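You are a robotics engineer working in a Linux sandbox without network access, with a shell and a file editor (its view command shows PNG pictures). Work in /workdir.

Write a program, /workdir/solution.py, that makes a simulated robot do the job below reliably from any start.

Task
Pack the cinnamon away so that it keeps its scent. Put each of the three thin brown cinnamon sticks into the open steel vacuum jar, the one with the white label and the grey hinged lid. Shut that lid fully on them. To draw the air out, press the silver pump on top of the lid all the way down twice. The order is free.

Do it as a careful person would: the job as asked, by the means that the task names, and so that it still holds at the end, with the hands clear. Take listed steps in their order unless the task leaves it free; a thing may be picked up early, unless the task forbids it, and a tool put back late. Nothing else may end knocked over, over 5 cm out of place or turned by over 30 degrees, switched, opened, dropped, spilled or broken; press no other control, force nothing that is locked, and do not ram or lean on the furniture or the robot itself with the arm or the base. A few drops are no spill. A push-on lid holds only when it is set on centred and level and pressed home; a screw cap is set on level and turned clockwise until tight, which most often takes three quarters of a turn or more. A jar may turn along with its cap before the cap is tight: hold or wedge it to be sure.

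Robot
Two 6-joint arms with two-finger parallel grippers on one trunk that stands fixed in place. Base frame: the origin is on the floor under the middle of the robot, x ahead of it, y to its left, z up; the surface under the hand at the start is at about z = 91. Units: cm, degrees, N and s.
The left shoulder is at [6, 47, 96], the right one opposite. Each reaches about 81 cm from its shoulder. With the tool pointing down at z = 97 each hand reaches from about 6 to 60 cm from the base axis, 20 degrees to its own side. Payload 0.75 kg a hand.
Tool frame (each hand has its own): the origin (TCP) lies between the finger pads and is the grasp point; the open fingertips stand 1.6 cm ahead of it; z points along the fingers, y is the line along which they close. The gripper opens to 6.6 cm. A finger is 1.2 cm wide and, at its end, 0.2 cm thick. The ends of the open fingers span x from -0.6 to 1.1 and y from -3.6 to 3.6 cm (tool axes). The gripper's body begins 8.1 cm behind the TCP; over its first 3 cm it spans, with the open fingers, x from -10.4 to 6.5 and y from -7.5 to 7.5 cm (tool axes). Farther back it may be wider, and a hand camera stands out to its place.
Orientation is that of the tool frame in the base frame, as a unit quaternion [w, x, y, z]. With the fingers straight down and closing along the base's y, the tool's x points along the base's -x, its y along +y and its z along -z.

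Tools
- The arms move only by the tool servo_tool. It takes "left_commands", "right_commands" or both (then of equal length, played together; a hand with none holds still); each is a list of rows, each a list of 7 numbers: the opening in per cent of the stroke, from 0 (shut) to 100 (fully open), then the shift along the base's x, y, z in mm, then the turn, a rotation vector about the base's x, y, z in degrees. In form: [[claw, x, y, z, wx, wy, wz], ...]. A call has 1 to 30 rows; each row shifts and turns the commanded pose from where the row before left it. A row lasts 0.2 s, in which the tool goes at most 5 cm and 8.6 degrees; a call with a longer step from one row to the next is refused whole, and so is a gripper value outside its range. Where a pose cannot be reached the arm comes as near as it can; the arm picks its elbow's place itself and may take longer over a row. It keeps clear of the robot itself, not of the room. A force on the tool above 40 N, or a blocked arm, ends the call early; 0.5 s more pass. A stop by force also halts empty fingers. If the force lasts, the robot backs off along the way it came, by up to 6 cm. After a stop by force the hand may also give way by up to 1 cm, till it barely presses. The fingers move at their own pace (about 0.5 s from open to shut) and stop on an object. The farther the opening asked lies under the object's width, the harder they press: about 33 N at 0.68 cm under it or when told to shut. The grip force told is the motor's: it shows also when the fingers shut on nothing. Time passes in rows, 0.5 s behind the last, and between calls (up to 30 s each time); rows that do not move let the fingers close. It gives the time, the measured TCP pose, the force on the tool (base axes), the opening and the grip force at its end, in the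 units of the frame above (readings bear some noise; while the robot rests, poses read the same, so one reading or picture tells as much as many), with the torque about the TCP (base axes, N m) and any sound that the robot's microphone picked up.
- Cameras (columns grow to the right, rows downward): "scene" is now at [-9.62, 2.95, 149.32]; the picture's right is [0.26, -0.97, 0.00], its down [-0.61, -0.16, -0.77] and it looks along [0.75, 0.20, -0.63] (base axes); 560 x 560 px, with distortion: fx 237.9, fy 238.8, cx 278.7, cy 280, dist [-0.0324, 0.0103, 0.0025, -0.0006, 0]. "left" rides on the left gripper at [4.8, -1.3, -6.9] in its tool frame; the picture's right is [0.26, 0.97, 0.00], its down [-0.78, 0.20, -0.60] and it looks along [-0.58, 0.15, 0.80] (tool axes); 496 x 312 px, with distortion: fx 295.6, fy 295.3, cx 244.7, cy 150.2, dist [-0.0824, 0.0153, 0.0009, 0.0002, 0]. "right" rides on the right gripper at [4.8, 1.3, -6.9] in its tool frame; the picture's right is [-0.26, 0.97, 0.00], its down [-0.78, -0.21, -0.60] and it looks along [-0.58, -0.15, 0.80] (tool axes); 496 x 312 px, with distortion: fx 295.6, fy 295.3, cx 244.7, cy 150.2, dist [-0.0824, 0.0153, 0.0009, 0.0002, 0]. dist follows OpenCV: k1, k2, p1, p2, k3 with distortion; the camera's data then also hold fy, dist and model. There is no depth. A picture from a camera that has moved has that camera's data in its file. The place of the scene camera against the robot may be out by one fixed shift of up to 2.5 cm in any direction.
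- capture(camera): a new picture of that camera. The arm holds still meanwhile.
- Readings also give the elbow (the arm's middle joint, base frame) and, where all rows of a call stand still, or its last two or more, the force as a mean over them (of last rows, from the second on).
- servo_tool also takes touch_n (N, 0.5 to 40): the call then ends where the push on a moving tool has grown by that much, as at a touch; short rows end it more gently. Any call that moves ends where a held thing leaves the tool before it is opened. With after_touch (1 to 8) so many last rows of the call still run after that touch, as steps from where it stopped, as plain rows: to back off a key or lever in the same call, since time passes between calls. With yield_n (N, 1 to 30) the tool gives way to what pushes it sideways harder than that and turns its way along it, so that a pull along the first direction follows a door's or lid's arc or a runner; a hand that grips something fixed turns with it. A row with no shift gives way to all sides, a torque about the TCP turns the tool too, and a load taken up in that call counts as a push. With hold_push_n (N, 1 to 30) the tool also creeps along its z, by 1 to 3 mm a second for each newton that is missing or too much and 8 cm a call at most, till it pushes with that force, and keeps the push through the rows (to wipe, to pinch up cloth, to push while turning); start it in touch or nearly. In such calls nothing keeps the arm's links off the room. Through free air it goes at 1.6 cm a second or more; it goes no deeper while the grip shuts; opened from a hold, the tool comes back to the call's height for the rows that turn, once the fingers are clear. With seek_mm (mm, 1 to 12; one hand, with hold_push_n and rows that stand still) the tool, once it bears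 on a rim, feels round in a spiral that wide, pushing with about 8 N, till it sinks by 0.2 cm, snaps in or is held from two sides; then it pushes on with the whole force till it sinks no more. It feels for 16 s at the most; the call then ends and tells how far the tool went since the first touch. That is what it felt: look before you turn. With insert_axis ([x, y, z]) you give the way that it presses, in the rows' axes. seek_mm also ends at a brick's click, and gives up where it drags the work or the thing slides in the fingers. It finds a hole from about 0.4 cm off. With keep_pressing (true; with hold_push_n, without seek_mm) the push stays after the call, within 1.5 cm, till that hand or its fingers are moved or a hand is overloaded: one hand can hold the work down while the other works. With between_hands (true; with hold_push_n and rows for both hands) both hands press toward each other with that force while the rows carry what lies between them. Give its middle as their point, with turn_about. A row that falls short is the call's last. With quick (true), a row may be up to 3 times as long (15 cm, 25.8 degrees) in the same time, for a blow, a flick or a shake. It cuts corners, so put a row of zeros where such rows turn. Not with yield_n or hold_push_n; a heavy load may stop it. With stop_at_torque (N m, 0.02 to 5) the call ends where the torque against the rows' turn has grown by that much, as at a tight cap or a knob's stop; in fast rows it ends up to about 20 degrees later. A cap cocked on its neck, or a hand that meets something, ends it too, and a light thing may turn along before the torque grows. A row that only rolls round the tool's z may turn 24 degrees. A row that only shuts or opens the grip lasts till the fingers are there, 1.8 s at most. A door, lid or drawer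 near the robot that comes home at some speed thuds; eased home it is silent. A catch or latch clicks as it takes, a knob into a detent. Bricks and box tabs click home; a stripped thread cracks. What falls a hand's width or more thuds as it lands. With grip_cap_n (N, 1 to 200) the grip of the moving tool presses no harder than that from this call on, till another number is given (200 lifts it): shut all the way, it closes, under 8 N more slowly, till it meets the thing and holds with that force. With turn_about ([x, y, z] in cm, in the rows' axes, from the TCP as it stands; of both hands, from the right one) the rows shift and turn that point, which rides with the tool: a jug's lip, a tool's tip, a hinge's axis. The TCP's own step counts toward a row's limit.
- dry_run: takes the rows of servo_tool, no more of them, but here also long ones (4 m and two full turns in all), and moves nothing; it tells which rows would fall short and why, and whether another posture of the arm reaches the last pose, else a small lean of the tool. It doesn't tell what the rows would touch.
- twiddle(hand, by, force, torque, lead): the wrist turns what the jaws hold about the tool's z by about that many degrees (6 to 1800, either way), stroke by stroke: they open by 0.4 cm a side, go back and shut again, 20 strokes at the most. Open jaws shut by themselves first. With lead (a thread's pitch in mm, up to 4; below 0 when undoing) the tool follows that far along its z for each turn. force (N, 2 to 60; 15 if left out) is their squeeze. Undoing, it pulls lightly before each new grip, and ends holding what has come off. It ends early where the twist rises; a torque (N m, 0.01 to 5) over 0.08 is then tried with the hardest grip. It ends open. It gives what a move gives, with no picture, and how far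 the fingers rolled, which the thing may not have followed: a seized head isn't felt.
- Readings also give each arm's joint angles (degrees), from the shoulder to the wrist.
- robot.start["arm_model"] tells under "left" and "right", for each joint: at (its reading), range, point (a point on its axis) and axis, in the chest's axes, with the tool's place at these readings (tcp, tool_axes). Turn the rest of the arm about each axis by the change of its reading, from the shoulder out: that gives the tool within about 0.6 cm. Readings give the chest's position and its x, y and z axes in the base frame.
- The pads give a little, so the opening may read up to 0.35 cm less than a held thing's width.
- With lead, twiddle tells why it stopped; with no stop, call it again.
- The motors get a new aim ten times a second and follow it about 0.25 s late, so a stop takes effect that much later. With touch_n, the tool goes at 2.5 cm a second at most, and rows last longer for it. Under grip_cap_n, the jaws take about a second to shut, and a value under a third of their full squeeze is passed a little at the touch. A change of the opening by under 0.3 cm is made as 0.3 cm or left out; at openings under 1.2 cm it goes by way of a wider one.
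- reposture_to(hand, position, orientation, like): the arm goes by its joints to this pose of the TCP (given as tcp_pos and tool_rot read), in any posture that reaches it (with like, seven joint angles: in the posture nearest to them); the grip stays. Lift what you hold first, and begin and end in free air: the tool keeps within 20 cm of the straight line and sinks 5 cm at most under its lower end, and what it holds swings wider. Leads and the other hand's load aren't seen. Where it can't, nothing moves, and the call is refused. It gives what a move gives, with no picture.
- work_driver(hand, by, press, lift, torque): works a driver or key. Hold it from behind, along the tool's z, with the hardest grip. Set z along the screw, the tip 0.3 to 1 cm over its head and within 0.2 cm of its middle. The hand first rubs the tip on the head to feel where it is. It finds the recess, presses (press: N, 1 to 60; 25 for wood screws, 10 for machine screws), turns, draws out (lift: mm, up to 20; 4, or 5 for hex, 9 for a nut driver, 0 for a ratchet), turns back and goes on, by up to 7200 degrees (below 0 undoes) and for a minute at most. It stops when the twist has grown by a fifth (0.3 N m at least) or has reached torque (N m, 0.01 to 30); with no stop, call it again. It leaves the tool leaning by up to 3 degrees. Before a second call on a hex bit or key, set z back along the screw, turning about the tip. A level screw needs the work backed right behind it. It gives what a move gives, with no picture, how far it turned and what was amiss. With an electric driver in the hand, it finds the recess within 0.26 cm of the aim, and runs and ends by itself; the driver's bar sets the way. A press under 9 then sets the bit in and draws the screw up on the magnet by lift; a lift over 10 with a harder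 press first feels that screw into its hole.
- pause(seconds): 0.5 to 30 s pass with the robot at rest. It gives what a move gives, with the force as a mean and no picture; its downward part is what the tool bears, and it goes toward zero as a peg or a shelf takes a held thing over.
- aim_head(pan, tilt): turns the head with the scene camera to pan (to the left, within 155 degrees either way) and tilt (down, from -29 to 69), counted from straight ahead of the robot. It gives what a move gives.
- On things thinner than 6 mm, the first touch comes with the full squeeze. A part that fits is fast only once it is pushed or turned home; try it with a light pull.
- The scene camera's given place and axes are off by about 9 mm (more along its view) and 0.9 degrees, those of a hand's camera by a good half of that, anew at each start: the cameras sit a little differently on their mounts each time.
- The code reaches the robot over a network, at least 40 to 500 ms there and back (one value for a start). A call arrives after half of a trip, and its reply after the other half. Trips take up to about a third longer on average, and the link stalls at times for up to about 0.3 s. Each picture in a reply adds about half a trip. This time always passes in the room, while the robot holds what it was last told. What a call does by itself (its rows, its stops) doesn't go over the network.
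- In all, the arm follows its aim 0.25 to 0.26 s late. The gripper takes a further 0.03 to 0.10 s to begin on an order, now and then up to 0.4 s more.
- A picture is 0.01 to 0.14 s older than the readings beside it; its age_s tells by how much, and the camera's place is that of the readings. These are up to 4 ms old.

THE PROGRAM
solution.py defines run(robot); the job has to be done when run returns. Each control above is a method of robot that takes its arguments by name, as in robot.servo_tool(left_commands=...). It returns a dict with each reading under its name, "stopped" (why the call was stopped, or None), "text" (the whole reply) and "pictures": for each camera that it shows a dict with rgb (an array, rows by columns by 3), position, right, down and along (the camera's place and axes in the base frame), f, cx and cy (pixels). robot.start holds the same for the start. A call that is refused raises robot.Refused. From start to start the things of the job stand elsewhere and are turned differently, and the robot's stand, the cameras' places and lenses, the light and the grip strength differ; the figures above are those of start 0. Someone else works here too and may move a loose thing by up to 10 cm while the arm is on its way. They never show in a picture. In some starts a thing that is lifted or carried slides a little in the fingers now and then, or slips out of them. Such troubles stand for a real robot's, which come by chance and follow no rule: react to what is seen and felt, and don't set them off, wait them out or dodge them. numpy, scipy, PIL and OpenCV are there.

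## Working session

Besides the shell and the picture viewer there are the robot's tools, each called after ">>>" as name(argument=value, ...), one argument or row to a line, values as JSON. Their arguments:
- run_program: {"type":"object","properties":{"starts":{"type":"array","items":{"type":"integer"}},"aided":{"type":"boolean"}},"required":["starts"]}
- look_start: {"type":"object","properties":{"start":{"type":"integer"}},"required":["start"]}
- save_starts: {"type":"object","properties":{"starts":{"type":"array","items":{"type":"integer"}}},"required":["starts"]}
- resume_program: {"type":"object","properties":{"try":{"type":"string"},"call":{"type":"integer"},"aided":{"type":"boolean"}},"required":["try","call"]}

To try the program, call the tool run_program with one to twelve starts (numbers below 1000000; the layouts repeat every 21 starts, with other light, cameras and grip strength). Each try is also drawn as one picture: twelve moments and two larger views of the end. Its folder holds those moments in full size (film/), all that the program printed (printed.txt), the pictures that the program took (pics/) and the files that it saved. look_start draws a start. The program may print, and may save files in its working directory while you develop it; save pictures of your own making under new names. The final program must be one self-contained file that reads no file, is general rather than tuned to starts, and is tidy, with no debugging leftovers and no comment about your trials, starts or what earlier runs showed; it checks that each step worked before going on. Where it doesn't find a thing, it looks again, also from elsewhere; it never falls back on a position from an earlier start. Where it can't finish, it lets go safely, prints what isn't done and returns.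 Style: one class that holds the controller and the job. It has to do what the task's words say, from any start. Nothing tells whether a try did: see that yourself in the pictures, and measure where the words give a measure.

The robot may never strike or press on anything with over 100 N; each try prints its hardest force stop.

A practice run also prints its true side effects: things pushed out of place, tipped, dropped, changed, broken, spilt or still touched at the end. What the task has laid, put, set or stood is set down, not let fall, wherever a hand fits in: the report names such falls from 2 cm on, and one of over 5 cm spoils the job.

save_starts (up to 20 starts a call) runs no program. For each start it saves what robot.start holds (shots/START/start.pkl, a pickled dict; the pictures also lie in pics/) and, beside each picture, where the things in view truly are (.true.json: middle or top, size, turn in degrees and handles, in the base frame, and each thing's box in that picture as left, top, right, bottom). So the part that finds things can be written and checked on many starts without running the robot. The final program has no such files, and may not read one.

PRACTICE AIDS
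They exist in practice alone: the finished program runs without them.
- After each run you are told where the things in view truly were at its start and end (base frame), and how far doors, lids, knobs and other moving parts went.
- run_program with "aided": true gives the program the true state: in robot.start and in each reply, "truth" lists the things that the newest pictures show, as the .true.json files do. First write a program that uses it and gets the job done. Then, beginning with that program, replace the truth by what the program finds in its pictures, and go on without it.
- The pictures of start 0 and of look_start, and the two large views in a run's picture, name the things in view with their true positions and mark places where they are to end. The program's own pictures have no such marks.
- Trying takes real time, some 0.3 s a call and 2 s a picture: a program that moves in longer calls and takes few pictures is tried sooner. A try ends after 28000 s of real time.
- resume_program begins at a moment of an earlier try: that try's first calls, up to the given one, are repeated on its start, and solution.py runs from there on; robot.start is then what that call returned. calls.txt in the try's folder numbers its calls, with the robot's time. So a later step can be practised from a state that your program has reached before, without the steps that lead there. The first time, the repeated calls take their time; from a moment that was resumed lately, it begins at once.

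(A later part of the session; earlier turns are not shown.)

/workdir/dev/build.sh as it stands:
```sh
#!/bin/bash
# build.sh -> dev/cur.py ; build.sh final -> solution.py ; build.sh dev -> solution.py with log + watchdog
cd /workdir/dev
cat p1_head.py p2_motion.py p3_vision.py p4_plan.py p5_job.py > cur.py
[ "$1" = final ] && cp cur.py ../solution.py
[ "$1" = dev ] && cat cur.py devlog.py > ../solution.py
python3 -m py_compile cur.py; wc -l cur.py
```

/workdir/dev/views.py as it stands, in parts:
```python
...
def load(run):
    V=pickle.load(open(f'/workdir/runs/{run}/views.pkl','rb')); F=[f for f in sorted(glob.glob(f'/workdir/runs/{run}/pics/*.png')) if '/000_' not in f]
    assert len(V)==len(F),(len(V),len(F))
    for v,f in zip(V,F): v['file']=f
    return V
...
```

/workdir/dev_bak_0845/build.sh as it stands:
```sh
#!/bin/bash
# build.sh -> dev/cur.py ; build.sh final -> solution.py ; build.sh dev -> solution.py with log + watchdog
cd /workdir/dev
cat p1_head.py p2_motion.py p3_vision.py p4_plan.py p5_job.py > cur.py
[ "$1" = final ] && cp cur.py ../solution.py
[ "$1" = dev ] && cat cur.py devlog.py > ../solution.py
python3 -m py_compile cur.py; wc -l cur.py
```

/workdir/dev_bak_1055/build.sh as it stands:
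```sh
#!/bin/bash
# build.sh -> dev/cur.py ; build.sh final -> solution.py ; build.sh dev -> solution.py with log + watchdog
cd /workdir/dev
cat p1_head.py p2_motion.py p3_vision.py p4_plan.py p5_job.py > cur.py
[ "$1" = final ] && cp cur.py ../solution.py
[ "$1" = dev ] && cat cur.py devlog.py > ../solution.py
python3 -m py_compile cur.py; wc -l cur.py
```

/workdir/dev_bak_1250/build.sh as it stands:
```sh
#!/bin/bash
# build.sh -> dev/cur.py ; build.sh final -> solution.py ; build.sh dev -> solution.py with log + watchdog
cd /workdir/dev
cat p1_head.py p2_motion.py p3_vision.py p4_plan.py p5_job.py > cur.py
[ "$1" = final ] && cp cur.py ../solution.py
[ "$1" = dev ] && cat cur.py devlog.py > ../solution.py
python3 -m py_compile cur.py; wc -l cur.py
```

```bash
cd /workdir; for r in runs/021_*; do echo $r; grep -h "calibrate_lens" $r/log.txt | sed 's/.*calibrate_lens //; s/-> None//' | uniq | tr '\n' ';'; echo; grep -c "^ *!" $r/log.txt; grep -h "TEXT" $r/log.txt | sed 's/^ *//' | cut -c1-90 | sort | uniq -c; done; cat /tmp/moved.txt
```

```text
runs/021_start24
left  [ 4.36 -0.87 -5.91] 0.90;right  [ 4.88  1.15 -6.39] 0.94;
0
      2 TEXT heard: thud
runs/021_start25
left  [ 5.33 -0.52 -7.  ] 0.93;right  [ 3.98  1.15 -6.97] 0.88;
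0
      1 TEXT heard: thud
runs/021_start31
left  [ 4.29 -0.92 -5.91] 0.88;right  [ 5.55  2.   -7.48] 0.84;
0
      1 TEXT heard: thud
runs/021_start546015
left  [ 4.47 -1.21 -6.57] 0.78;right  [ 4.6   0.82 -6.84] 0.91;
0
      1 TEXT heard: thud
runs/021_start56
left  [ 4.9  -1.61 -6.88] 0.82;right  [ 4.85  1.16 -6.37] 0.86;
0
      2 TEXT heard: thud
runs/021_start95921
left  [ 5.14 -1.16 -6.89] 0.91;right  [ 5.7   1.42 -7.46] 0.90;
0
      2 TEXT heard: thud
21 inside 3 lid 0.0 strokes 2 minc 1.32 toaster 3.8 t 181 calls 89 cpu 25
22 inside 3 lid 0.0 strokes 2 minc 1.33 toaster 4.1 t 192 calls 91 cpu 31
23 inside 3 lid 0.0 strokes 2 minc 1.34 toaster 9.0 t 185 calls 92 cpu 17
24 inside 3 lid 0.0 strokes 2 minc 1.32 toaster 4.3 t 181 calls 92 cpu 21
25 inside 3 lid 0.0 strokes 2 minc 1.32 toaster 7.0 t 181 calls 88 cpu 15
26 inside 3 lid 0.0 strokes 2 minc 1.27 toaster 99.0 t 203 calls 95 cpu 18
27 inside 3 lid 0.0 strokes 2 minc 1.40 toaster 8.6 t 321 calls 150 cpu 87
28 inside 3 lid 0.0 strokes 2 minc 1.17 toaster 9.6 t 193 calls 93 cpu 33
29 inside 3 lid 0.0 strokes 2 minc 1.15 toaster 8.2 t 199 calls 91 cpu 17
30 inside 3 lid 0.0 strokes 2 minc 1.32 toaster 99.0 t 239 calls 112 cpu 46
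31 inside 3 lid 0.0 strokes 2 minc 1.21 toaster 4.1 t 206 calls 96 cpu 23
32 inside 3 lid 0.0 strokes 2 minc 1.41 toaster 5.1 t 178 calls 89 cpu 22
33 inside 3 lid 0.0 strokes 2 minc 0.35 toaster 5.2 t 216 calls 98 cpu 39
34 inside 3 lid 0.0 strokes 2 minc 0.68 toaster 15.1 t 178 calls 93 cpu 27
35 inside 3 lid 0.0 strokes 2 minc 1.32 toaster 8.8 t 223 calls 103 cpu 50
Setback: there is no free way for the arm
36 inside 3 lid 0.0 strokes 2 minc 0.49 toaster 8.2 t 216 calls 117 cpu 45
37 inside 3 lid 0.0 strokes 2 minc 1.08 toaster 7.8 t 174 calls 90 cpu 29
38 inside 3 lid 0.0 strokes 2 minc 1.43 toaster 6.6 t 194 calls 92 cpu 35
39 inside 3 lid 0.0 strokes 2 minc 1.15 toaster 10.9 t 178 calls 89 cpu 18
40 inside 3 lid 0.0 strokes 2 minc 1.19 toaster 99.0 t 210 calls 101 cpu 42
41 inside 3 lid 0.0 strokes 2 minc 1.25 toaster 10.9 t 181 calls 90 cpu 26
42 inside 3 lid 0.0 strokes 2 minc 0.92 toaster 5.3 t 224 calls 104 cpu 44
43 inside 3 lid 0.0 strokes 2 minc 1.31 toaster 5.4 t 207 calls 93 cpu 39
44 inside 3 lid 0.0 strokes 2 minc 1.49 toaster 5.8 t 174 calls 90 cpu 20
45 inside 3 lid 0.0 strokes 2 minc 1.29 toaster 5.6 t 202 calls 94 cpu 36
46 inside 3 lid 0.0 strokes 2 minc 0.61 toaster 3.8 t 192 calls 89 cpu 16
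47 inside 3 lid 0.0 strokes 2 minc 1.30 toaster 99.0 t 190 calls 92 cpu 18
48 inside 3 lid 0.0 strokes 2 minc 1.14 toaster 9.6 t 185 calls 92 cpu 21
49 inside 3 lid 0.0 strokes 2 minc 1.36 toaster 7.8 t 189 calls 93 cpu 26
50 inside 3 lid 0.0 strokes 2 minc 1.23 toaster 8.7 t 204 calls 99 cpu 21
51 inside 3 lid 0.0 strokes 2 minc 0.95 toaster 99.0 t 200 calls 92 cpu 23
52 inside 3 lid 0.0 strokes 2 minc 1.38 toaster 4.9 t 177 calls 89 cpu 15
53 inside 3 lid 0.0 strokes 2 minc 1.36 toaster 4.8 t 226 calls 114 cpu 37
Setback: no arm has the reach and the room to take a stick
Setback: no arm has the reach and the room to take a stick
Setback: no arm has the reach and the room to take a stick
Setback: no arm has the reach and the room to take a stick
Setback: no arm has the reach and the room to take a stick
Setback: no stick is to be seen that could be taken
Setback: no stick is to be seen that could be taken
Setback: no stick is to be seen that could be taken
Setback: no stick is to be seen that could be taken
Setback: no stick is to be seen that could be taken
Setback: no stick is to be seen that could be taken
Setback: no stick is to be seen that could be taken
Setback: no stick is to be seen that could be taken
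Setback: no stick is to be seen that could be taken
Setback: no stick is to be seen that could be taken
Setback: no stick is to be seen that could be taken
Not done: put the three sticks into the jar; shut the lid; press the pump twice
54 inside 2 lid 110.0 strokes 0 minc 1.10 toaster 3.5 t 599 calls 195 cpu 84 [ 38.7 -13.1 -46.8] [[46.3, -10.4, 270.0]]
55 inside 3 lid 0.0 strokes 2 minc 1.43 toaster 14.8 t 194 calls 91 cpu 17
56 inside 3 lid 0.0 strokes 2 minc 1.35 toaster 5.5 t 184 calls 91 cpu 14
57 inside 3 lid 0.0 strokes 2 minc 1.19 toaster 11.7 t 183 calls 92 cpu 14
```

```bash
cd /workdir; dev/build.sh final; cp solution.py sol_run022.py; awk 'length>110' solution.py | wc -l; tail -4 solution.py; grep -n -i "dev only\|truth\|open(" solution.py; python -c "import ast;ast.parse(open('solution.py').read())"; python -c "print([n%21 for n in (75005,170346,9068,252165,567292,3191,842335,20522,399027,1288,699959,46275)])"
```

```text
1416 cur.py
0


def run(robot):
    CinnamonPacker(robot).work()
[14, 15, 17, 18, 19, 20, 4, 5, 6, 7, 8, 12]
```

>>> run_program(
  starts=[75005,170346,9068,252165,567292,3191,842335,20522,399027,1288,699959,46275],
)

```text
start 75005: the program ran to its end; ended at 286 s after 140 calls; force stops 0; side effects: none; picture: runs/022_start75005/film.png
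truly, at the start (base frame, cm): cinnamon stick middle [39.3, 11.0, 91.4], turned 157.0 degrees; vacuum jar middle [39.0, -6.7, 97.5], turned -166.0 degrees; cinnamon stick middle [32.5, 18.5, 91.4], turned 31.0 degrees; cinnamon stick middle [42.5, -16.9, 91.4], turned -119.0 degrees; vacuum jar lid middle [41.2, -15.5, 109.6], turned to 110.0 degrees (shut 0.0, open 110.0); bread slice middle [38.3, -43.5, 92.9]; sponge middle [38.0, 40.0, 92.5]; bread board middle [38.5, -37.0, 91.6], turned 90.0 degrees; bread slice middle [38.3, -30.5, 92.9]; toaster browning dial middle [51.2, -43.0, 94.8], turned to 100.0 degrees (shut 0.0, open 250.0); toaster cancel button middle [51.5, -37.0, 94.8], slid to -0.0 (shut 0.0, open 0.2); toaster lever middle [62.1, -40.0, 103.6], slid to -0.0 (shut 0.0, open 7.6); toaster middle [65.2, -40.0, 100.5], turned -90.0 degrees; plate drawer middle [50.3, -46.1, 76.6], slid to 0.0 (shut 0.0, open 39.0)
truly, at the end (base frame, cm): cinnamon stick middle [41.0, -4.2, 92.5], turned 173.0 degrees; vacuum jar middle [38.9, -6.7, 97.5], turned -166.0 degrees; vacuum jar lid middle [38.9, -6.6, 105.0], turned to -0.0 degrees (shut 0.0, open 110.0); vacuum jar pump middle [38.9, -6.7, 108.6], slid to -0.0 (shut 0.0, open 2.0); bread slice middle [38.3, -43.5, 92.9]; sponge middle [38.0, 40.0, 92.5]; bread board middle [38.5, -37.0, 91.6], turned 90.0 degrees; bread slice middle [38.3, -30.5, 92.9]; toaster browning dial middle [51.2, -43.0, 94.8], turned to 100.0 degrees (shut 0.0, open 250.0); toaster cancel button middle [51.5, -37.0, 94.8], slid to -0.0 (shut 0.0, open 0.2); toaster lever middle [62.1, -40.0, 103.6], slid to -0.0 (shut 0.0, open 7.6); toaster middle [65.2, -40.0, 100.5], turned -90.0 degrees; air release button middle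 [34.6, -6.2, 106.3], slid to -0.0 (shut 0.0, open 0.3); plate drawer middle [50.3, -46.1, 76.6], slid to 0.0 (shut 0.0, open 39.0)
truly, parts that move: vacuum jar lid turns from 0 (shut) to 110 (open) degrees: 110 at the start, -0 to 110 on the way, -0 at the end; toaster browning dial turns from 0 (shut) to 250 (open) degrees: 100 at the start, 100 to 100 on the way, 100 at the end; toaster cancel button slides from 0 (shut) to 2 (open) mm: -0 at the start, -0 to -0 on the way, -0 at the end; toaster lever slides from 0 (shut) to 76 (open) mm: -0 at the start, -0 to -0 on the way, -0 at the end; plate drawer slides from 0 (shut) to 390 (open) mm: 0 at the start, 0 to 0 on the way, 0 at the end; sandwich press plate turns from 0 (shut) to 100 (open) degrees: -0 at the start, -0 to -0 on the way, -0 at the end; dishwasher program dial turns from 0 (shut) to 240 (open) degrees: 0 at the start, 0 to 0 on the way, 0 at the end; dishwasher start button slides from 0 (shut) to 2 (open) mm: -0 at the start, -0 to -0 on the way, -0 at the end

start 170346: the program ran to its end; ended at 248 s after 146 calls; force stops 0; side effects: none; picture: runs/022_start170346/film.png
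truly, at the start (base frame, cm): cinnamon stick middle [42.5, 31.4, 91.4], turned -74.0 degrees; vacuum jar middle [44.6, 8.4, 97.5], turned -3.0 degrees; cinnamon stick middle [49.8, 23.1, 91.4], turned 154.0 degrees; cinnamon stick middle [38.0, -4.7, 91.4], turned -84.0 degrees; vacuum jar lid middle [45.1, 17.5, 109.6], turned to 110.0 degrees (shut 0.0, open 110.0); vacuum jar pump middle [45.3, 20.8, 108.3], slid to -0.0 (shut 0.0, open 2.0); bread slice middle [43.3, -43.5, 92.9]; sponge middle [43.0, 40.0, 92.5]; bread board middle [43.5, -37.0, 91.6], turned 90.0 degrees; bread slice middle [43.3, -30.5, 92.9]; toaster browning dial middle [56.2, -43.0, 94.8], turned to 100.0 degrees (shut 0.0, open 250.0); toaster cancel button middle [56.5, -37.0, 94.8], slid to -0.0 (shut 0.0, open 0.2); toaster lever middle [67.1, -40.0, 103.6], slid to -0.0 (shut 0.0, open 7.6); toaster middle [70.2, -40.0, 100.5], turned -90.0 degrees
truly, at the end (base frame, cm): vacuum jar middle [44.5, 8.4, 97.5], turned -3.0 degrees; cinnamon stick middle [44.2, 7.5, 91.9], turned 111.0 degrees; vacuum jar lid middle [44.5, 8.2, 105.0], turned to -0.0 degrees (shut 0.0, open 110.0); vacuum jar pump middle [44.5, 8.4, 108.6], slid to -0.0 (shut 0.0, open 2.0); bread slice middle [43.3, -43.5, 92.9]; sponge middle [43.0, 40.0, 92.5]; bread board middle [43.5, -37.0, 91.6], turned 90.0 degrees; bread slice middle [43.3, -30.5, 92.9]; toaster browning dial middle [56.2, -43.0, 94.8], turned to 100.0 degrees (shut 0.0, open 250.0); toaster cancel button middle [56.5, -37.0, 94.8], slid to -0.0 (shut 0.0, open 0.2); toaster lever middle [67.1, -40.0, 103.6], slid to -0.0 (shut 0.0, open 7.6); toaster middle [70.2, -40.0, 100.5], turned -90.0 degrees
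truly, parts that move: vacuum jar lid turns from 0 (shut) to 110 (open) degrees: 110 at the start, -0 to 110 on the way, -0 at the end; vacuum jar pump slides from 0 (shut) to 20 (open) mm: -0 at the start, -0 to 20 on the way, -0 at the end; toaster browning dial turns from 0 (shut) to 250 (open) degrees: 100 at the start, 100 to 100 on the way, 100 at the end; toaster cancel button slides from 0 (shut) to 2 (open) mm: -0 at the start, -0 to -0 on the way, -0 at the end; toaster lever slides from 0 (shut) to 76 (open) mm: -0 at the start, -0 to -0 on the way, -0 at the end; sandwich press plate turns from 0 (shut) to 100 (open) degrees: -0 at the start, -0 to -0 on the way, -0 at the end; sandwich press switch turns from -7 (shut) to 7 (open) degrees: -7 at the start, -7 to -7 on the way, -7 at the end; dishwasher program dial turns from 0 (shut) to 240 (open) degrees: 0 at the start, 0 to 0 on the way, 0 at the end

start 9068: the program ran to its end; ended at 259 s after 141 calls; force stops 0; side effects: none; picture: runs/022_start9068/film.png
truly, at the start (base frame, cm): cinnamon stick middle [43.0, 12.5, 91.4], turned -137.0 degrees; vacuum jar middle [36.6, -0.5, 97.5], turned -77.0 degrees; cinnamon stick middle [32.5, 20.3, 91.4], turned -149.0 degrees; cinnamon stick middle [45.5, -16.1, 91.4], turned -28.0 degrees; vacuum jar lid middle [45.5, 1.5, 109.6], turned to 110.0 degrees (shut 0.0, open 110.0); bread slice middle [38.3, -40.5, 92.9]; bread slice middle [38.3, -53.5, 92.9]; bread board middle [38.5, -47.0, 91.6], turned 90.0 degrees; sponge middle [38.0, 30.0, 92.5]; toaster cancel button middle [51.5, -47.0, 94.8], slid to -0.0 (shut 0.0, open 0.2); toaster browning dial middle [51.2, -53.0, 94.8], turned to 100.0 degrees (shut 0.0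, open 250.0); toaster lever middle [62.1, -50.0, 103.6], slid to -0.0 (shut 0.0, open 7.6); spray bottle middle [43.0, 79.0, 104.5], turned -150.0 degrees; toaster middle [65.2, -50.0, 100.5], turned -90.0 degrees; bread bin lid middle [69.8, 56.0, 104.8], turned to -0.0 degrees (shut 0.0, open 98.0); sandwich press switch middle [52.9, -17.0, 93.8], turned to -7.0 degrees (shut -7.0, open 7.0)
truly, at the end (base frame, cm): cinnamon stick middle [38.1, -0.3, 92.4], turned -165.0 degrees; vacuum jar middle [36.4, -0.6, 97.5], turned -78.0 degrees; vacuum jar lid middle [36.3, -0.6, 105.0], turned to -0.0 degrees (shut 0.0, open 110.0); vacuum jar pump middle [36.4, -0.6, 108.6], slid to -0.0 (shut 0.0, open 2.0); bread slice middle [38.3, -40.5, 92.9]; bread slice middle [38.3, -53.5, 92.9]; bread board middle [38.5, -47.0, 91.6], turned 90.0 degrees; sponge middle [38.0, 30.0, 92.5]; toaster cancel button middle [51.5, -47.0, 94.8], slid to -0.0 (shut 0.0, open 0.2); toaster browning dial middle [51.2, -53.0, 94.8], turned to 100.0 degrees (shut 0.0, open 250.0); toaster lever middle [62.1, -50.0, 103.6], slid to -0.0 (shut 0.0, open 7.6); toaster middle [65.2, -50.0, 100.5], turned -90.0 degrees; bread bin lid middle [69.8, 56.0, 104.8], turned to -0.0 degrees (shut 0.0, open 98.0); air release button middle [35.8, -4.8, 106.3], slid to -0.0 (shut 0.0, open 0.3); sandwich press switch middle [52.9, -17.0, 93.8], turned to -7.0 degrees (shut -7.0, open 7.0); plate drawer middle [50.3, -56.1, 76.6], slid to 0.0 (shut 0.0, open 39.0)
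truly, parts that move: vacuum jar lid turns from 0 (shut) to 110 (open) degrees: 110 at the start, -0 to 110 on the way, -0 at the end; toaster cancel button slides from 0 (shut) to 2 (open) mm: -0 at the start, -0 to -0 on the way, -0 at the end; toaster browning dial turns from 0 (shut) to 250 (open) degrees: 100 at the start, 100 to 100 on the way, 100 at the end; toaster lever slides from 0 (shut) to 76 (open) mm: -0 at the start, -0 to -0 on the way, -0 at the end; bread bin lid turns from 0 (shut) to 98 (open) degrees: -0 at the start, -0 to -0 on the way, -0 at the end; sandwich press switch turns from -7 (shut) to 7 (open) degrees: -7 at the start, -7 to -7 on the way, -7 at the end; sandwich press plate turns from 0 (shut) to 100 (open) degrees: -0 at the start, -0 to -0 on the way, -0 at the end; dishwasher program dial turns from 0 (shut) to 240 (open) degrees: 0 at the start, 0 to 0 on the way, 0 at the end

start 252165: the program ran to its end; ended at 241 s after 136 calls; force stops 0; side effects: none; picture: runs/022_start252165/film.png
truly, at the start (base frame, cm): cinnamon stick middle [35.6, 15.1, 91.4], turned -107.0 degrees; vacuum jar middle [40.3, -1.0, 97.5], turned -115.0 degrees; cinnamon stick middle [32.1, 29.3, 91.4], turned -162.0 degrees; cinnamon stick middle [30.9, -17.6, 91.4], turned 9.0 degrees; vacuum jar lid middle [48.6, -4.8, 109.6], turned to 110.0 degrees (shut 0.0, open 110.0); bread slice middle [38.3, -53.5, 92.9]; bread slice middle [38.3, -40.5, 92.9]; bread board middle [38.5, -47.0, 91.6], turned 90.0 degrees; sponge middle [38.0, 30.0, 92.5]; toaster cancel button middle [51.5, -47.0, 94.8], slid to -0.0 (shut 0.0, open 0.2); toaster browning dial middle [51.2, -53.0, 94.8], turned to 100.0 degrees (shut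 0.0, open 250.0); toaster lever middle [62.1, -50.0, 103.6], slid to -0.0 (shut 0.0, open 7.6); spray bottle trigger middle [46.2, 80.8, 113.5], turned to -0.0 degrees (shut 0.0, open 20.0); spray bottle middle [43.0, 79.0, 104.5], turned -150.0 degrees; toaster middle [65.2, -50.0, 100.5], turned -90.0 degrees; bread bin lid middle [69.8, 56.0, 104.8], turned to -0.0 degrees (shut 0.0, open 98.0)
truly, at the end (base frame, cm): vacuum jar middle [40.3, -0.9, 97.5], turned -114.0 degrees; cinnamon stick middle [41.9, 0.8, 92.5], turned 26.0 degrees; vacuum jar lid middle [40.2, -0.9, 105.0], turned to -0.0 degrees (shut 0.0, open 110.0); vacuum jar pump middle [40.3, -0.9, 108.6], slid to -0.0 (shut 0.0, open 2.0); bread slice middle [38.3, -53.5, 92.9]; bread slice middle [38.3, -40.5, 92.9]; bread board middle [38.5, -47.0, 91.6], turned 90.0 degrees; toaster cancel button middle [51.5, -47.0, 94.8], slid to -0.0 (shut 0.0, open 0.2); sponge middle [38.0, 30.0, 92.5]; toaster browning dial middle [51.2, -53.0, 94.8], turned to 100.0 degrees (shut 0.0, open 250.0); toaster lever middle [62.1, -50.0, 103.6], slid to -0.0 (shut 0.0, open 7.6); spray bottle trigger middle [46.2, 80.8, 113.5], turned to -0.0 degrees (shut 0.0, open 20.0); spray bottle middle [43.0, 79.0, 104.5], turned -150.0 degrees; toaster middle [65.2, -50.0, 100.5], turned -90.0 degrees; bread bin lid middle [69.8, 56.0, 104.8], turned to -0.0 degrees (shut 0.0, open 98.0); sandwich press switch middle [52.9, -17.0, 93.8], turned to -7.0 degrees (shut -7.0, open 7.0)
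truly, parts that move: vacuum jar lid turns from 0 (shut) to 110 (open) degrees: 110 at the start, -0 to 110 on the way, -0 at the end; toaster cancel button slides from 0 (shut) to 2 (open) mm: -0 at the start, -0 to -0 on the way, -0 at the end; toaster browning dial turns from 0 (shut) to 250 (open) degrees: 100 at the start, 100 to 100 on the way, 100 at the end; toaster lever slides from 0 (shut) to 76 (open) mm: -0 at the start, -0 to -0 on the way, -0 at the end; spray bottle trigger turns from 0 (shut) to 20 (open) degrees: -0 at the start, -0 to -0 on the way, -0 at the end; bread bin lid turns from 0 (shut) to 98 (open) degrees: -0 at the start, -0 to -0 on the way, -0 at the end; sandwich press plate turns from 0 (shut) to 100 (open) degrees: -0 at the start, -0 to -0 on the way, -0 at the end; sandwich press switch turns from -7 (shut) to 7 (open) degrees: -7 at the start, -7 to -7 on the way, -7 at the end

start 567292: the program ran to its end; ended at 295 s after 143 calls; force stops 0; side effects: none; picture: runs/022_start567292/film.png
truly, at the start (base frame, cm): cinnamon stick middle [50.2, 19.3, 91.4], turned 170.0 degrees; vacuum jar middle [43.4, -1.9, 97.5], turned -128.0 degrees; cinnamon stick middle [41.7, 10.7, 91.4], turned 76.0 degrees; cinnamon stick middle [43.9, -14.2, 91.4], turned 104.0 degrees; vacuum jar lid middle [50.6, -7.5, 109.6], turned to 110.0 degrees (shut 0.0, open 110.0); sponge middle [43.0, 45.0, 92.5]; bread slice middle [43.3, -38.5, 92.9]; bread board middle [43.5, -32.0, 91.6], turned 90.0 degrees; bread slice middle [43.3, -25.5, 92.9]; toaster browning dial middle [56.2, -38.0, 94.8], turned to 100.0 degrees (shut 0.0, open 250.0); toaster lever middle [67.1, -35.0, 103.6], slid to -0.0 (shut 0.0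, open 7.6); chickpea pot middle [31.9, -84.0, 95.2], turned 0.0 degrees; dishwasher power button middle [37.2, 29.1, 77.1], slid to -0.0 (shut 0.0, open 0.2)
truly, at the end (base frame, cm): cinnamon stick middle [45.1, 1.0, 92.6], turned 108.0 degrees; vacuum jar middle [43.3, -1.8, 97.5], turned -128.0 degrees; cinnamon stick middle [44.4, -1.2, 91.9], turned 110.0 degrees; vacuum jar lid middle [43.2, -1.8, 105.0], turned to -0.0 degrees (shut 0.0, open 110.0); vacuum jar pump middle [43.3, -1.8, 108.6], slid to -0.0 (shut 0.0, open 2.0); sponge middle [43.0, 45.0, 92.5]; bread slice middle [43.3, -38.5, 92.9]; bread board middle [43.5, -32.0, 91.6], turned 90.0 degrees; bread slice middle [43.3, -25.5, 92.9]; toaster browning dial middle [56.2, -38.0, 94.8], turned to 100.0 degrees (shut 0.0, open 250.0); toaster lever middle [67.1, -35.0, 103.6], slid to -0.0 (shut 0.0, open 7.6); chickpea pot middle [31.9, -84.0, 95.2], turned 0.0 degrees
truly, parts that move: vacuum jar lid turns from 0 (shut) to 110 (open) degrees: 110 at the start, -0 to 110 on the way, -0 at the end; toaster browning dial turns from 0 (shut) to 250 (open) degrees: 100 at the start, 100 to 100 on the way, 100 at the end; toaster lever slides from 0 (shut) to 76 (open) mm: -0 at the start, -0 to -0 on the way, -0 at the end; dishwasher power button slides from 0 (shut) to 2 (open) mm: -0 at the start, -0 to -0 on the way, -0 at the end; sandwich press plate turns from 0 (shut) to 100 (open) degrees: -0 at the start, -0 to -0 on the way, -0 at the end; dishwasher program dial turns from 0 (shut) to 240 (open) degrees: 0 at the start, 0 to 0 on the way, 0 at the end; sandwich press switch turns from -7 (shut) to 7 (open) degrees: -7 at the start, -7 to -7 on the way, -7 at the end; toaster cancel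 button slides from 0 (shut) to 2 (open) mm: -0 at the start, -0 to -0 on the way, -0 at the end

start 3191: the program ran to its end; ended at 273 s after 148 calls; force stops 0; side effects: none; picture: runs/022_start3191/film.png
truly, at the start (base frame, cm): cinnamon stick middle [39.1, 9.3, 91.4], turned 171.0 degrees; vacuum jar middle [42.4, -8.8, 97.5], turned 136.0 degrees; cinnamon stick middle [34.2, 16.9, 91.4], turned -20.0 degrees; cinnamon stick middle [31.3, -8.0, 91.4], turned -10.0 degrees; vacuum jar lid middle [36.0, -15.3, 109.6], turned to 110.0 degrees (shut 0.0, open 110.0); vacuum jar pump middle [33.7, -17.7, 108.3], slid to -0.0 (shut 0.0, open 2.0); bread slice middle [38.3, -43.5, 92.9]; sponge middle [38.0, 40.0, 92.5]; bread board middle [38.5, -37.0, 91.6], turned 90.0 degrees; bread slice middle [38.3, -30.5, 92.9]; toaster browning dial middle [51.2, -43.0, 94.8], turned to 100.0 degrees (shut 0.0, open 250.0); air release button middle [32.0, -13.7, 110.5], slid to -0.0 (shut 0.0, open 0.3); toaster lever middle [62.1, -40.0, 103.6], slid to -0.0 (shut 0.0, open 7.6); toaster middle [65.2, -40.0, 100.5], turned -90.0 degrees; plate drawer middle [50.3, -46.1, 76.6], slid to 0.0 (shut 0.0, open 39.0)
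truly, at the end (base frame, cm): vacuum jar middle [42.4, -8.8, 97.5], turned 136.0 degrees; cinnamon stick middle [41.2, -10.1, 91.9], turned 171.0 degrees; vacuum jar lid middle [42.5, -8.7, 105.0], turned to -0.0 degrees (shut 0.0, open 110.0); vacuum jar pump middle [42.4, -8.8, 108.6], slid to -0.0 (shut 0.0, open 2.0); bread slice middle [38.3, -43.5, 92.9]; sponge middle [38.0, 40.0, 92.5]; bread board middle [38.5, -37.0, 91.6], turned 90.0 degrees; bread slice middle [38.3, -30.5, 92.9]; toaster browning dial middle [51.2, -43.0, 94.8], turned to 100.0 degrees (shut 0.0, open 250.0); toaster cancel button middle [51.5, -37.0, 94.8], slid to -0.0 (shut 0.0, open 0.2); toaster lever middle [62.1, -40.0, 103.6], slid to -0.0 (shut 0.0, open 7.6); toaster middle [65.2, -40.0, 100.5], turned -90.0 degrees; plate drawer middle [50.3, -46.1, 76.6], slid to 0.0 (shut 0.0, open 39.0); air release button middle [40.6, -4.9, 106.3], slid to -0.0 (shut 0.0, open 0.3)
truly, parts that move: vacuum jar lid turns from 0 (shut) to 110 (open) degrees: 110 at the start, -0 to 110 on the way, -0 at the end; vacuum jar pump slides from 0 (shut) to 20 (open) mm: -0 at the start, -0 to 20 on the way, -0 at the end; toaster browning dial turns from 0 (shut) to 250 (open) degrees: 100 at the start, 100 to 100 on the way, 100 at the end; air release button slides from 0 (shut) to 3 (open) mm: -0 at the start, -0 to -0 on the way, -0 at the end; toaster lever slides from 0 (shut) to 76 (open) mm: -0 at the start, -0 to -0 on the way, -0 at the end; plate drawer slides from 0 (shut) to 390 (open) mm: 0 at the start, 0 to 0 on the way, 0 at the end; sandwich press plate turns from 0 (shut) to 100 (open) degrees: -0 at the start, -0 to -0 on the way, -0 at the end; dishwasher program dial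 turns from 0 (shut) to 240 (open) degrees: 0 at the start, 0 to 0 on the way, 0 at the end

start 842335: the program ran to its end; ended at 297 s after 161 calls; force stops 0; side effects: none; picture: runs/022_start842335/film.png
truly, at the start (base frame, cm): cinnamon stick middle [45.0, 13.1, 91.4], turned 139.0 degrees; vacuum jar middle [36.9, 1.0, 97.5], turned -76.0 degrees; cinnamon stick middle [39.1, 24.9, 91.4], turned 92.0 degrees; cinnamon stick middle [33.1, -14.3, 91.4], turned -56.0 degrees; vacuum jar lid middle [45.7, 3.2, 109.6], turned to 110.0 degrees (shut 0.0, open 110.0); bread slice middle [38.3, -43.5, 92.9]; sponge middle [38.0, 40.0, 92.5]; bread board middle [38.5, -37.0, 91.6], turned 90.0 degrees; bread slice middle [38.3, -30.5, 92.9]; toaster browning dial middle [51.2, -43.0, 94.8], turned to 100.0 degrees (shut 0.0, open 250.0); toaster cancel button middle [51.5, -37.0, 94.8], slid to -0.0 (shut 0.0, open 0.2); toaster lever middle [62.1, -40.0, 103.6], slid to -0.0 (shut 0.0, open 7.6); toaster middle [65.2, -40.0, 100.5], turned -90.0 degrees; plate drawer middle [50.3, -46.1, 76.6], slid to 0.0 (shut 0.0, open 39.0)
truly, at the end (base frame, cm): cinnamon stick middle [38.3, 1.3, 93.0], turned -138.0 degrees; vacuum jar middle [36.8, 1.0, 97.5], turned -75.0 degrees; cinnamon stick middle [37.8, -1.4, 92.7], turned -168.0 degrees; cinnamon stick middle [35.4, 1.6, 91.9], turned 13.0 degrees; vacuum jar lid middle [36.7, 0.9, 105.0], turned to -0.0 degrees (shut 0.0, open 110.0); vacuum jar pump middle [36.8, 1.0, 108.6], slid to -0.0 (shut 0.0, open 2.0); bread slice middle [38.3, -43.5, 92.9]; sponge middle [38.0, 40.0, 92.5]; bread board middle [38.5, -37.0, 91.6], turned 90.0 degrees; bread slice middle [38.3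, -30.5, 92.9]; toaster browning dial middle [51.2, -43.0, 94.8], turned to 100.0 degrees (shut 0.0, open 250.0); toaster cancel button middle [51.5, -37.0, 94.8], slid to -0.0 (shut 0.0, open 0.2); toaster lever middle [62.1, -40.0, 103.6], slid to -0.0 (shut 0.0, open 7.6); toaster middle [65.2, -40.0, 100.5], turned -90.0 degrees; plate drawer middle [50.3, -46.1, 76.6], slid to 0.0 (shut 0.0, open 39.0)
truly, parts that move: vacuum jar lid turns from 0 (shut) to 110 (open) degrees: 110 at the start, -0 to 110 on the way, -0 at the end; toaster browning dial turns from 0 (shut) to 250 (open) degrees: 100 at the start, 100 to 100 on the way, 100 at the end; toaster cancel button slides from 0 (shut) to 2 (open) mm: -0 at the start, -0 to -0 on the way, -0 at the end; toaster lever slides from 0 (shut) to 76 (open) mm: -0 at the start, -0 to -0 on the way, -0 at the end; plate drawer slides from 0 (shut) to 390 (open) mm: 0 at the start, 0 to 0 on the way, 0 at the end; sandwich press plate turns from 0 (shut) to 100 (open) degrees: -0 at the start, -0 to -0 on the way, -0 at the end; sandwich press switch turns from -7 (shut) to 7 (open) degrees: -7 at the start, -7 to -7 on the way, -7 at the end; dishwasher program dial turns from 0 (shut) to 240 (open) degrees: 0 at the start, 0 to 0 on the way, 0 at the end
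Setback: the arm was held up

start 20522: the program ran to its end; ended at 284 s after 140 calls; force stops 0; side effects: none; picture: runs/022_start20522/film.png
truly, at the start (base frame, cm): cinnamon stick middle [50.2, 24.2, 91.4], turned 131.0 degrees; vacuum jar middle [40.9, 0.9, 97.5], turned 178.0 degrees; cinnamon stick middle [40.0, 17.6, 91.4], turned 54.0 degrees; cinnamon stick middle [43.2, -9.7, 91.4], turned -61.0 degrees; vacuum jar lid middle [40.6, -8.2, 109.6], turned to 110.0 degrees (shut 0.0, open 110.0); vacuum jar pump middle [40.6, -11.5, 108.3], slid to -0.0 (shut 0.0, open 2.0); sponge middle [43.0, 45.0, 92.5]; bread slice middle [43.3, -38.5, 92.9]; bread board middle [43.5, -32.0, 91.6], turned 90.0 degrees; bread slice middle [43.3, -25.5, 92.9]; toaster browning dial middle [56.2, -38.0, 94.8], turned to 100.0 degrees (shut 0.0, open 250.0); toaster lever middle [67.1, -35.0, 103.6], slid to -0.0 (shut 0.0, open 7.6); dishwasher power button middle [37.2, 29.1, 77.1], slid to -0.0 (shut 0.0, open 0.2)
truly, at the end (base frame, cm): cinnamon stick middle [44.0, -0.4, 94.9], turned -112.0 degrees; vacuum jar middle [40.9, 0.9, 97.5], turned 179.0 degrees; vacuum jar lid middle [40.9, 1.0, 105.0], turned to -0.0 degrees (shut 0.0, open 110.0); vacuum jar pump middle [40.9, 0.9, 108.6], slid to -0.0 (shut 0.0, open 2.0); sponge middle [43.0, 45.0, 92.5]; bread slice middle [43.3, -38.5, 92.9]; bread board middle [43.5, -32.0, 91.6], turned 90.0 degrees; bread slice middle [43.3, -25.5, 92.9]; toaster browning dial middle [56.2, -38.0, 94.8], turned to 100.0 degrees (shut 0.0, open 250.0); toaster cancel button middle [56.5, -32.0, 94.8], slid to -0.0 (shut 0.0, open 0.2); toaster lever middle [67.1, -35.0, 103.6], slid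 to -0.0 (shut 0.0, open 7.6)
truly, parts that move: vacuum jar lid turns from 0 (shut) to 110 (open) degrees: 110 at the start, -0 to 110 on the way, -0 at the end; vacuum jar pump slides from 0 (shut) to 20 (open) mm: -0 at the start, -0 to 20 on the way, -0 at the end; toaster browning dial turns from 0 (shut) to 250 (open) degrees: 100 at the start, 100 to 100 on the way, 100 at the end; toaster lever slides from 0 (shut) to 76 (open) mm: -0 at the start, -0 to -0 on the way, -0 at the end; dishwasher power button slides from 0 (shut) to 2 (open) mm: -0 at the start, -0 to -0 on the way, -0 at the end; sandwich press plate turns from 0 (shut) to 100 (open) degrees: -0 at the start, -0 to -0 on the way, -0 at the end; dishwasher program dial turns from 0 (shut) to 240 (open) degrees: 0 at the start, 0 to 0 on the way, 0 at the end; dishwasher start button slides from 0 (shut) to 2 (open) mm: -0 at the start, -0 to -0 on the way, -0 at the end

start 399027: the program ran to its end; ended at 249 s after 140 calls; force stops 0; side effects: none; picture: runs/022_start399027/film.png
truly, at the start (base frame, cm): cinnamon stick middle [34.3, 3.9, 91.4], turned 107.0 degrees; vacuum jar middle [38.6, -6.0, 97.5], turned -176.0 degrees; cinnamon stick middle [37.7, 24.8, 91.4], turned 24.0 degrees; cinnamon stick middle [33.4, -18.3, 91.4], turned 139.0 degrees; vacuum jar lid middle [39.2, -15.1, 109.6], turned to 110.0 degrees (shut 0.0, open 110.0); vacuum jar pump middle [39.4, -18.4, 108.3], slid to -0.0 (shut 0.0, open 2.0); bread slice middle [38.3, -43.5, 92.9]; sponge middle [38.0, 40.0, 92.5]; bread board middle [38.5, -37.0, 91.6], turned 90.0 degrees; bread slice middle [38.3, -30.5, 92.9]; toaster browning dial middle [51.2, -43.0, 94.8], turned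 to 100.0 degrees (shut 0.0, open 250.0); toaster cancel button middle [51.5, -37.0, 94.8], slid to -0.0 (shut 0.0, open 0.2); toaster lever middle [62.1, -40.0, 103.6], slid to -0.0 (shut 0.0, open 7.6); toaster middle [65.2, -40.0, 100.5], turned -90.0 degrees; plate drawer middle [50.3, -46.1, 76.6], slid to 0.0 (shut 0.0, open 39.0); dishwasher power button middle [32.2, 24.1, 77.1], slid to -0.0 (shut 0.0, open 0.2)
truly, at the end (base frame, cm): cinnamon stick middle [41.5, -4.8, 92.0], turned -106.0 degrees; vacuum jar middle [38.5, -6.0, 97.5], turned -177.0 degrees; vacuum jar lid middle [38.5, -5.8, 105.0], turned to -0.0 degrees (shut 0.0, open 110.0); vacuum jar pump middle [38.5, -6.0, 108.6], slid to -0.0 (shut 0.0, open 2.0); bread slice middle [38.3, -43.5, 92.9]; sponge middle [38.0, 40.0, 92.5]; bread board middle [38.5, -37.0, 91.6], turned 90.0 degrees; bread slice middle [38.3, -30.5, 92.9]; toaster browning dial middle [51.2, -43.0, 94.8], turned to 100.0 degrees (shut 0.0, open 250.0); toaster cancel button middle [51.5, -37.0, 94.8], slid to -0.0 (shut 0.0, open 0.2); toaster lever middle [62.1, -40.0, 103.6], slid to -0.0 (shut 0.0, open 7.6); toaster middle [65.2, -40.0, 100.5], turned -90.0 degrees; air release button middle [34.4, -4.7, 106.3], slid to -0.0 (shut 0.0, open 0.3); plate drawer middle [50.3, -46.1, 76.6], slid to 0.0 (shut 0.0, open 39.0)
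truly, parts that move: vacuum jar lid turns from 0 (shut) to 110 (open) degrees: 110 at the start, -0 to 110 on the way, -0 at the end; vacuum jar pump slides from 0 (shut) to 20 (open) mm: -0 at the start, -0 to 20 on the way, -0 at the end; toaster browning dial turns from 0 (shut) to 250 (open) degrees: 100 at the start, 100 to 100 on the way, 100 at the end; toaster cancel button slides from 0 (shut) to 2 (open) mm: -0 at the start, -0 to -0 on the way, -0 at the end; toaster lever slides from 0 (shut) to 76 (open) mm: -0 at the start, -0 to -0 on the way, -0 at the end; plate drawer slides from 0 (shut) to 390 (open) mm: 0 at the start, 0 to 0 on the way, 0 at the end; dishwasher power button slides from 0 (shut) to 2 (open) mm: -0 at the start, -0 to -0 on the way, -0 at the end; sandwich press plate turns from 0 (shut) to 100 (open) degrees: -0 at the start, -0 to -0 on the way, -0 at the end

start 1288: the program ran to its end; ended at 264 s after 142 calls; force stops 0; side effects: none; picture: runs/022_start1288/film.png
truly, at the start (base frame, cm): cinnamon stick middle [45.7, 22.8, 91.4], turned -87.0 degrees; vacuum jar middle [40.3, -0.8, 97.5], turned 6.0 degrees; cinnamon stick middle [46.9, 15.1, 91.4], turned 28.0 degrees; cinnamon stick middle [37.9, -17.4, 91.4], turned -28.0 degrees; vacuum jar lid middle [39.4, 8.3, 109.6], turned to 110.0 degrees (shut 0.0, open 110.0); vacuum jar pump middle [39.0, 11.6, 108.3], slid to -0.0 (shut 0.0, open 2.0); bread slice middle [38.3, -48.5, 92.9]; bread board middle [38.5, -42.0, 91.6], turned 90.0 degrees; bread slice middle [38.3, -35.5, 92.9]; sponge middle [38.0, 35.0, 92.5]; toaster browning dial middle [51.2, -48.0, 94.8], turned to 100.0 degrees (shut 0.0, open 250.0); toaster cancel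 button middle [51.5, -42.0, 94.8], slid to -0.0 (shut 0.0, open 0.2); toaster lever middle [62.1, -45.0, 103.6], slid to -0.0 (shut 0.0, open 7.6); toaster middle [65.2, -45.0, 100.5], turned -90.0 degrees; spray bottle middle [43.0, 84.0, 104.5], turned -150.0 degrees; spray bottle trigger middle [46.2, 85.8, 113.5], turned to -0.0 degrees (shut 0.0, open 20.0)
truly, at the end (base frame, cm): vacuum jar middle [40.3, -0.8, 97.5], turned 6.0 degrees; cinnamon stick middle [39.7, -4.1, 92.6], turned -70.0 degrees; vacuum jar lid middle [40.3, -0.9, 105.0], turned to -0.0 degrees (shut 0.0, open 110.0); vacuum jar pump middle [40.3, -0.8, 108.6], slid to -0.0 (shut 0.0, open 2.0); bread slice middle [38.3, -48.5, 92.9]; bread board middle [38.5, -42.0, 91.6], turned 90.0 degrees; bread slice middle [38.3, -35.5, 92.9]; sponge middle [38.0, 35.0, 92.5]; toaster browning dial middle [51.2, -48.0, 94.8], turned to 100.0 degrees (shut 0.0, open 250.0); toaster cancel button middle [51.5, -42.0, 94.8], slid to -0.0 (shut 0.0, open 0.2); toaster lever middle [62.1, -45.0, 103.6], slid to -0.0 (shut 0.0, open 7.6); toaster middle [65.2, -45.0, 100.5], turned -90.0 degrees; spray bottle middle [43.0, 84.0, 104.5], turned -150.0 degrees; spray bottle trigger middle [46.2, 85.8, 113.5], turned to -0.0 degrees (shut 0.0, open 20.0); bread bin lid middle [69.8, 61.0, 104.8], turned to -0.0 degrees (shut 0.0, open 98.0); plate drawer middle [50.3, -51.1, 76.6], slid to 0.0 (shut 0.0, open 39.0)
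truly, parts that move: vacuum jar lid turns from 0 (shut) to 110 (open) degrees: 110 at the start, -0 to 110 on the way, -0 at the end; vacuum jar pump slides from 0 (shut) to 20 (open) mm: -0 at the start, -0 to 20 on the way, -0 at the end; toaster browning dial turns from 0 (shut) to 250 (open) degrees: 100 at the start, 100 to 100 on the way, 100 at the end; toaster cancel button slides from 0 (shut) to 2 (open) mm: -0 at the start, -0 to -0 on the way, -0 at the end; toaster lever slides from 0 (shut) to 76 (open) mm: -0 at the start, -0 to -0 on the way, -0 at the end; spray bottle trigger turns from 0 (shut) to 20 (open) degrees: -0 at the start, -0 to -0 on the way, -0 at the end; plate drawer slides from 0 (shut) to 390 (open) mm: 0 at the start, 0 to 0 on the way, 0 at the end; dishwasher program dial turns from 0 (shut) to 240 (open) degrees: 0 at the start, 0 to 0 on the way, 0 at the end

start 699959: the program ran to its end; ended at 252 s after 143 calls; force stops 0; side effects: none; picture: runs/022_start699959/film.png
truly, at the start (base frame, cm): cinnamon stick middle [46.3, 3.8, 91.4], turned -66.0 degrees; vacuum jar middle [39.3, -10.4, 97.5], turned -37.0 degrees; cinnamon stick middle [41.2, 23.9, 91.4], turned 25.0 degrees; cinnamon stick middle [37.0, -20.8, 91.4], turned 90.0 degrees; vacuum jar lid middle [44.8, -3.1, 109.6], turned to 110.0 degrees (shut 0.0, open 110.0); bread slice middle [38.3, -43.5, 92.9]; sponge middle [38.0, 40.0, 92.5]; bread board middle [38.5, -37.0, 91.6], turned 90.0 degrees; bread slice middle [38.3, -30.5, 92.9]; toaster browning dial middle [51.2, -43.0, 94.8], turned to 100.0 degrees (shut 0.0, open 250.0); toaster cancel button middle [51.5, -37.0, 94.8], slid to -0.0 (shut 0.0, open 0.2);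 toaster lever middle [62.1, -40.0, 103.6], slid to -0.0 (shut 0.0, open 7.6); toaster middle [65.2, -40.0, 100.5], turned -90.0 degrees; plate drawer middle [50.3, -46.1, 76.6], slid to 0.0 (shut 0.0, open 39.0)
truly, at the end (base frame, cm): cinnamon stick middle [40.9, -13.1, 92.8], turned -31.0 degrees; vacuum jar middle [39.3, -10.4, 97.5], turned -37.0 degrees; vacuum jar lid middle [39.2, -10.5, 105.0], turned to -0.0 degrees (shut 0.0, open 110.0); vacuum jar pump middle [39.3, -10.4, 108.6], slid to -0.0 (shut 0.0, open 2.0); bread slice middle [38.3, -43.5, 92.9]; sponge middle [38.0, 40.0, 92.5]; bread board middle [38.5, -37.0, 91.6], turned 90.0 degrees; bread slice middle [38.3, -30.5, 92.9]; toaster browning dial middle [51.2, -43.0, 94.8], turned to 100.0 degrees (shut 0.0, open 250.0); toaster cancel button middle [51.5, -37.0, 94.8], slid to -0.0 (shut 0.0, open 0.2); toaster lever middle [62.1, -40.0, 103.6], slid to -0.0 (shut 0.0, open 7.6); air release button middle [41.6, -14.0, 106.3], slid to -0.0 (shut 0.0, open 0.3); toaster middle [65.2, -40.0, 100.5], turned -90.0 degrees; plate drawer middle [50.3, -46.1, 76.6], slid to 0.0 (shut 0.0, open 39.0); dishwasher power button middle [32.2, 24.1, 77.1], slid to -0.0 (shut 0.0, open 0.2)
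truly, parts that move: vacuum jar lid turns from 0 (shut) to 110 (open) degrees: 110 at the start, -0 to 110 on the way, -0 at the end; toaster browning dial turns from 0 (shut) to 250 (open) degrees: 100 at the start, 100 to 100 on the way, 100 at the end; toaster cancel button slides from 0 (shut) to 2 (open) mm: -0 at the start, -0 to -0 on the way, -0 at the end; toaster lever slides from 0 (shut) to 76 (open) mm: -0 at the start, -0 to -0 on the way, -0 at the end; plate drawer slides from 0 (shut) to 390 (open) mm: 0 at the start, 0 to 0 on the way, 0 at the end; sandwich press plate turns from 0 (shut) to 100 (open) degrees: -0 at the start, -0 to -0 on the way, -0 at the end; dishwasher program dial turns from 0 (shut) to 240 (open) degrees: 0 at the start, 0 to 0 on the way, 0 at the end; dishwasher start button slides from 0 (shut) to 2 (open) mm: -0 at the start, -0 to -0 on the way, -0 at the end

start 46275: the program ran to its end; ended at 254 s after 144 calls; force stops 0; side effects: none; picture: runs/022_start46275/film.png
truly, at the start (base frame, cm): cinnamon stick middle [42.4, 9.4, 91.4], turned 53.0 degrees; vacuum jar middle [37.1, -7.3, 97.5], turned -120.0 degrees; cinnamon stick middle [33.4, 27.9, 91.4], turned -102.0 degrees; vacuum jar lid middle [44.9, -11.9, 109.6], turned to 110.0 degrees (shut 0.0, open 110.0); bread slice middle [38.3, -43.5, 92.9]; sponge middle [38.0, 40.0, 92.5]; bread board middle [38.5, -37.0, 91.6], turned 90.0 degrees; bread slice middle [38.3, -30.5, 92.9]; toaster browning dial middle [51.2, -43.0, 94.8], turned to 100.0 degrees (shut 0.0, open 250.0); toaster cancel button middle [51.5, -37.0, 94.8], slid to -0.0 (shut 0.0, open 0.2); toaster lever middle [62.1, -40.0, 103.6], slid to -0.0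 (shut 0.0, open 7.6); toaster middle [65.2, -40.0, 100.5], turned -90.0 degrees; plate drawer middle [50.3, -46.1, 76.6], slid to 0.0 (shut 0.0, open 39.0)
truly, at the end (base frame, cm): cinnamon stick middle [38.9, -9.7, 92.5], turned 12.0 degrees; vacuum jar middle [36.9, -7.2, 97.5], turned -120.0 degrees; cinnamon stick middle [38.8, -7.1, 91.9], turned 137.0 degrees; vacuum jar lid middle [36.8, -7.1, 105.0], turned to -0.0 degrees (shut 0.0, open 110.0); vacuum jar pump middle [36.9, -7.2, 108.6], slid to -0.0 (shut 0.0, open 2.0); bread slice middle [38.3, -43.5, 92.9]; sponge middle [38.0, 40.0, 92.5]; bread board middle [38.5, -37.0, 91.6], turned 90.0 degrees; bread slice middle [38.3, -30.5, 92.9]; toaster browning dial middle [51.2, -43.0, 94.8], turned to 100.0 degrees (shut 0.0, open 250.0); toaster cancel button middle [51.5, -37.0, 94.8], slid to -0.0 (shut 0.0, open 0.2); toaster lever middle [62.1, -40.0, 103.6], slid to -0.0 (shut 0.0, open 7.6); air release button middle [33.6, -9.9, 106.3], slid to -0.0 (shut 0.0, open 0.3); toaster middle [65.2, -40.0, 100.5], turned -90.0 degrees; plate drawer middle [50.3, -46.1, 76.6], slid to 0.0 (shut 0.0, open 39.0)
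truly, parts that move: vacuum jar lid turns from 0 (shut) to 110 (open) degrees: 110 at the start, -0 to 110 on the way, -0 at the end; toaster browning dial turns from 0 (shut) to 250 (open) degrees: 100 at the start, 100 to 100 on the way, 100 at the end; toaster cancel button slides from 0 (shut) to 2 (open) mm: -0 at the start, -0 to -0 on the way, -0 at the end; toaster lever slides from 0 (shut) to 76 (open) mm: -0 at the start, -0 to -0 on the way, -0 at the end; plate drawer slides from 0 (shut) to 390 (open) mm: 0 at the start, 0 to 0 on the way, 0 at the end; sandwich press plate turns from 0 (shut) to 100 (open) degrees: -0 at the start, -0 to -0 on the way, -0 at the end; dishwasher program dial turns from 0 (shut) to 240 (open) degrees: 0 at the start, 0 to 0 on the way, 0 at the end; sandwich press switch turns from -7 (shut) to 7 (open) degrees: -7 at the start, -7 to -7 on the way, -7 at the end
```

```bash
cd /workdir; cat > dev/verify.py <<'EOF'
import sys,glob,json,cv2,numpy as np
tiles=[]
for r in sorted(glob.glob(f'/workdir/runs/{sys.argv[1]}_*')):
    F=[f for f in sorted(glob.glob(r+'/pics/*.png')) if '/000_' not in f]
    hand=[f for f in F if 'scene' not in f]
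    a=cv2.imread(hand[-1]); b=cv2.imread(F[-1]); j=json.load(open(F[-1][:-4]+'.json'))
    p=np.array([40,0,97.])-j['position']; u=int(j['cx']+j['f']*(p@j['right'])/(p@j['along'])); v=int(j['cy']+j['f']*(p@j['down'])/(p@j['along']))
    b=b[max(v-50,0):v+50,max(u-110,0):u+110]
    g=lambda im:(255*(im/255.)**0.7).astype(np.uint8)
    t=np.vstack([cv2.resize(g(a),(440,277)),cv2.resize(g(b),(440,200),interpolation=cv2.INTER_CUBIC)])
    cv2.putText(t,r.split('start')[-1],(5,20),0,0.7,(0,255,0),2); tiles.append(t)
while len(tiles)%4: tiles.append(np.zeros_like(tiles[0]))
cv2.imwrite('/workdir/dev/m.png',np.vstack([np.hstack(tiles[i:i+4]) for i in range(0,len(tiles),4)]))
EOF
python dev/verify.py 022; tail -6 /tmp/moved.txt
```

```text
57 inside 3 lid 0.0 strokes 2 minc 1.19 toaster 11.7 t 183 calls 92 cpu 14
58 inside 3 lid 0.0 strokes 2 minc 0.71 toaster 3.7 t 209 calls 111 cpu 19
59 inside 3 lid 0.0 strokes 2 minc 0.54 toaster 10.0 t 254 calls 132 cpu 23
60 inside 3 lid 0.0 strokes 2 minc 1.30 toaster 11.1 t 171 calls 91 cpu 15
61 inside 3 lid 0.0 strokes 2 minc 1.32 toaster 99.0 t 190 calls 89 cpu 15
62 inside 3 lid 0.0 strokes 2 minc 1.10 toaster 8.0 t 177 calls 90 cpu 15
```

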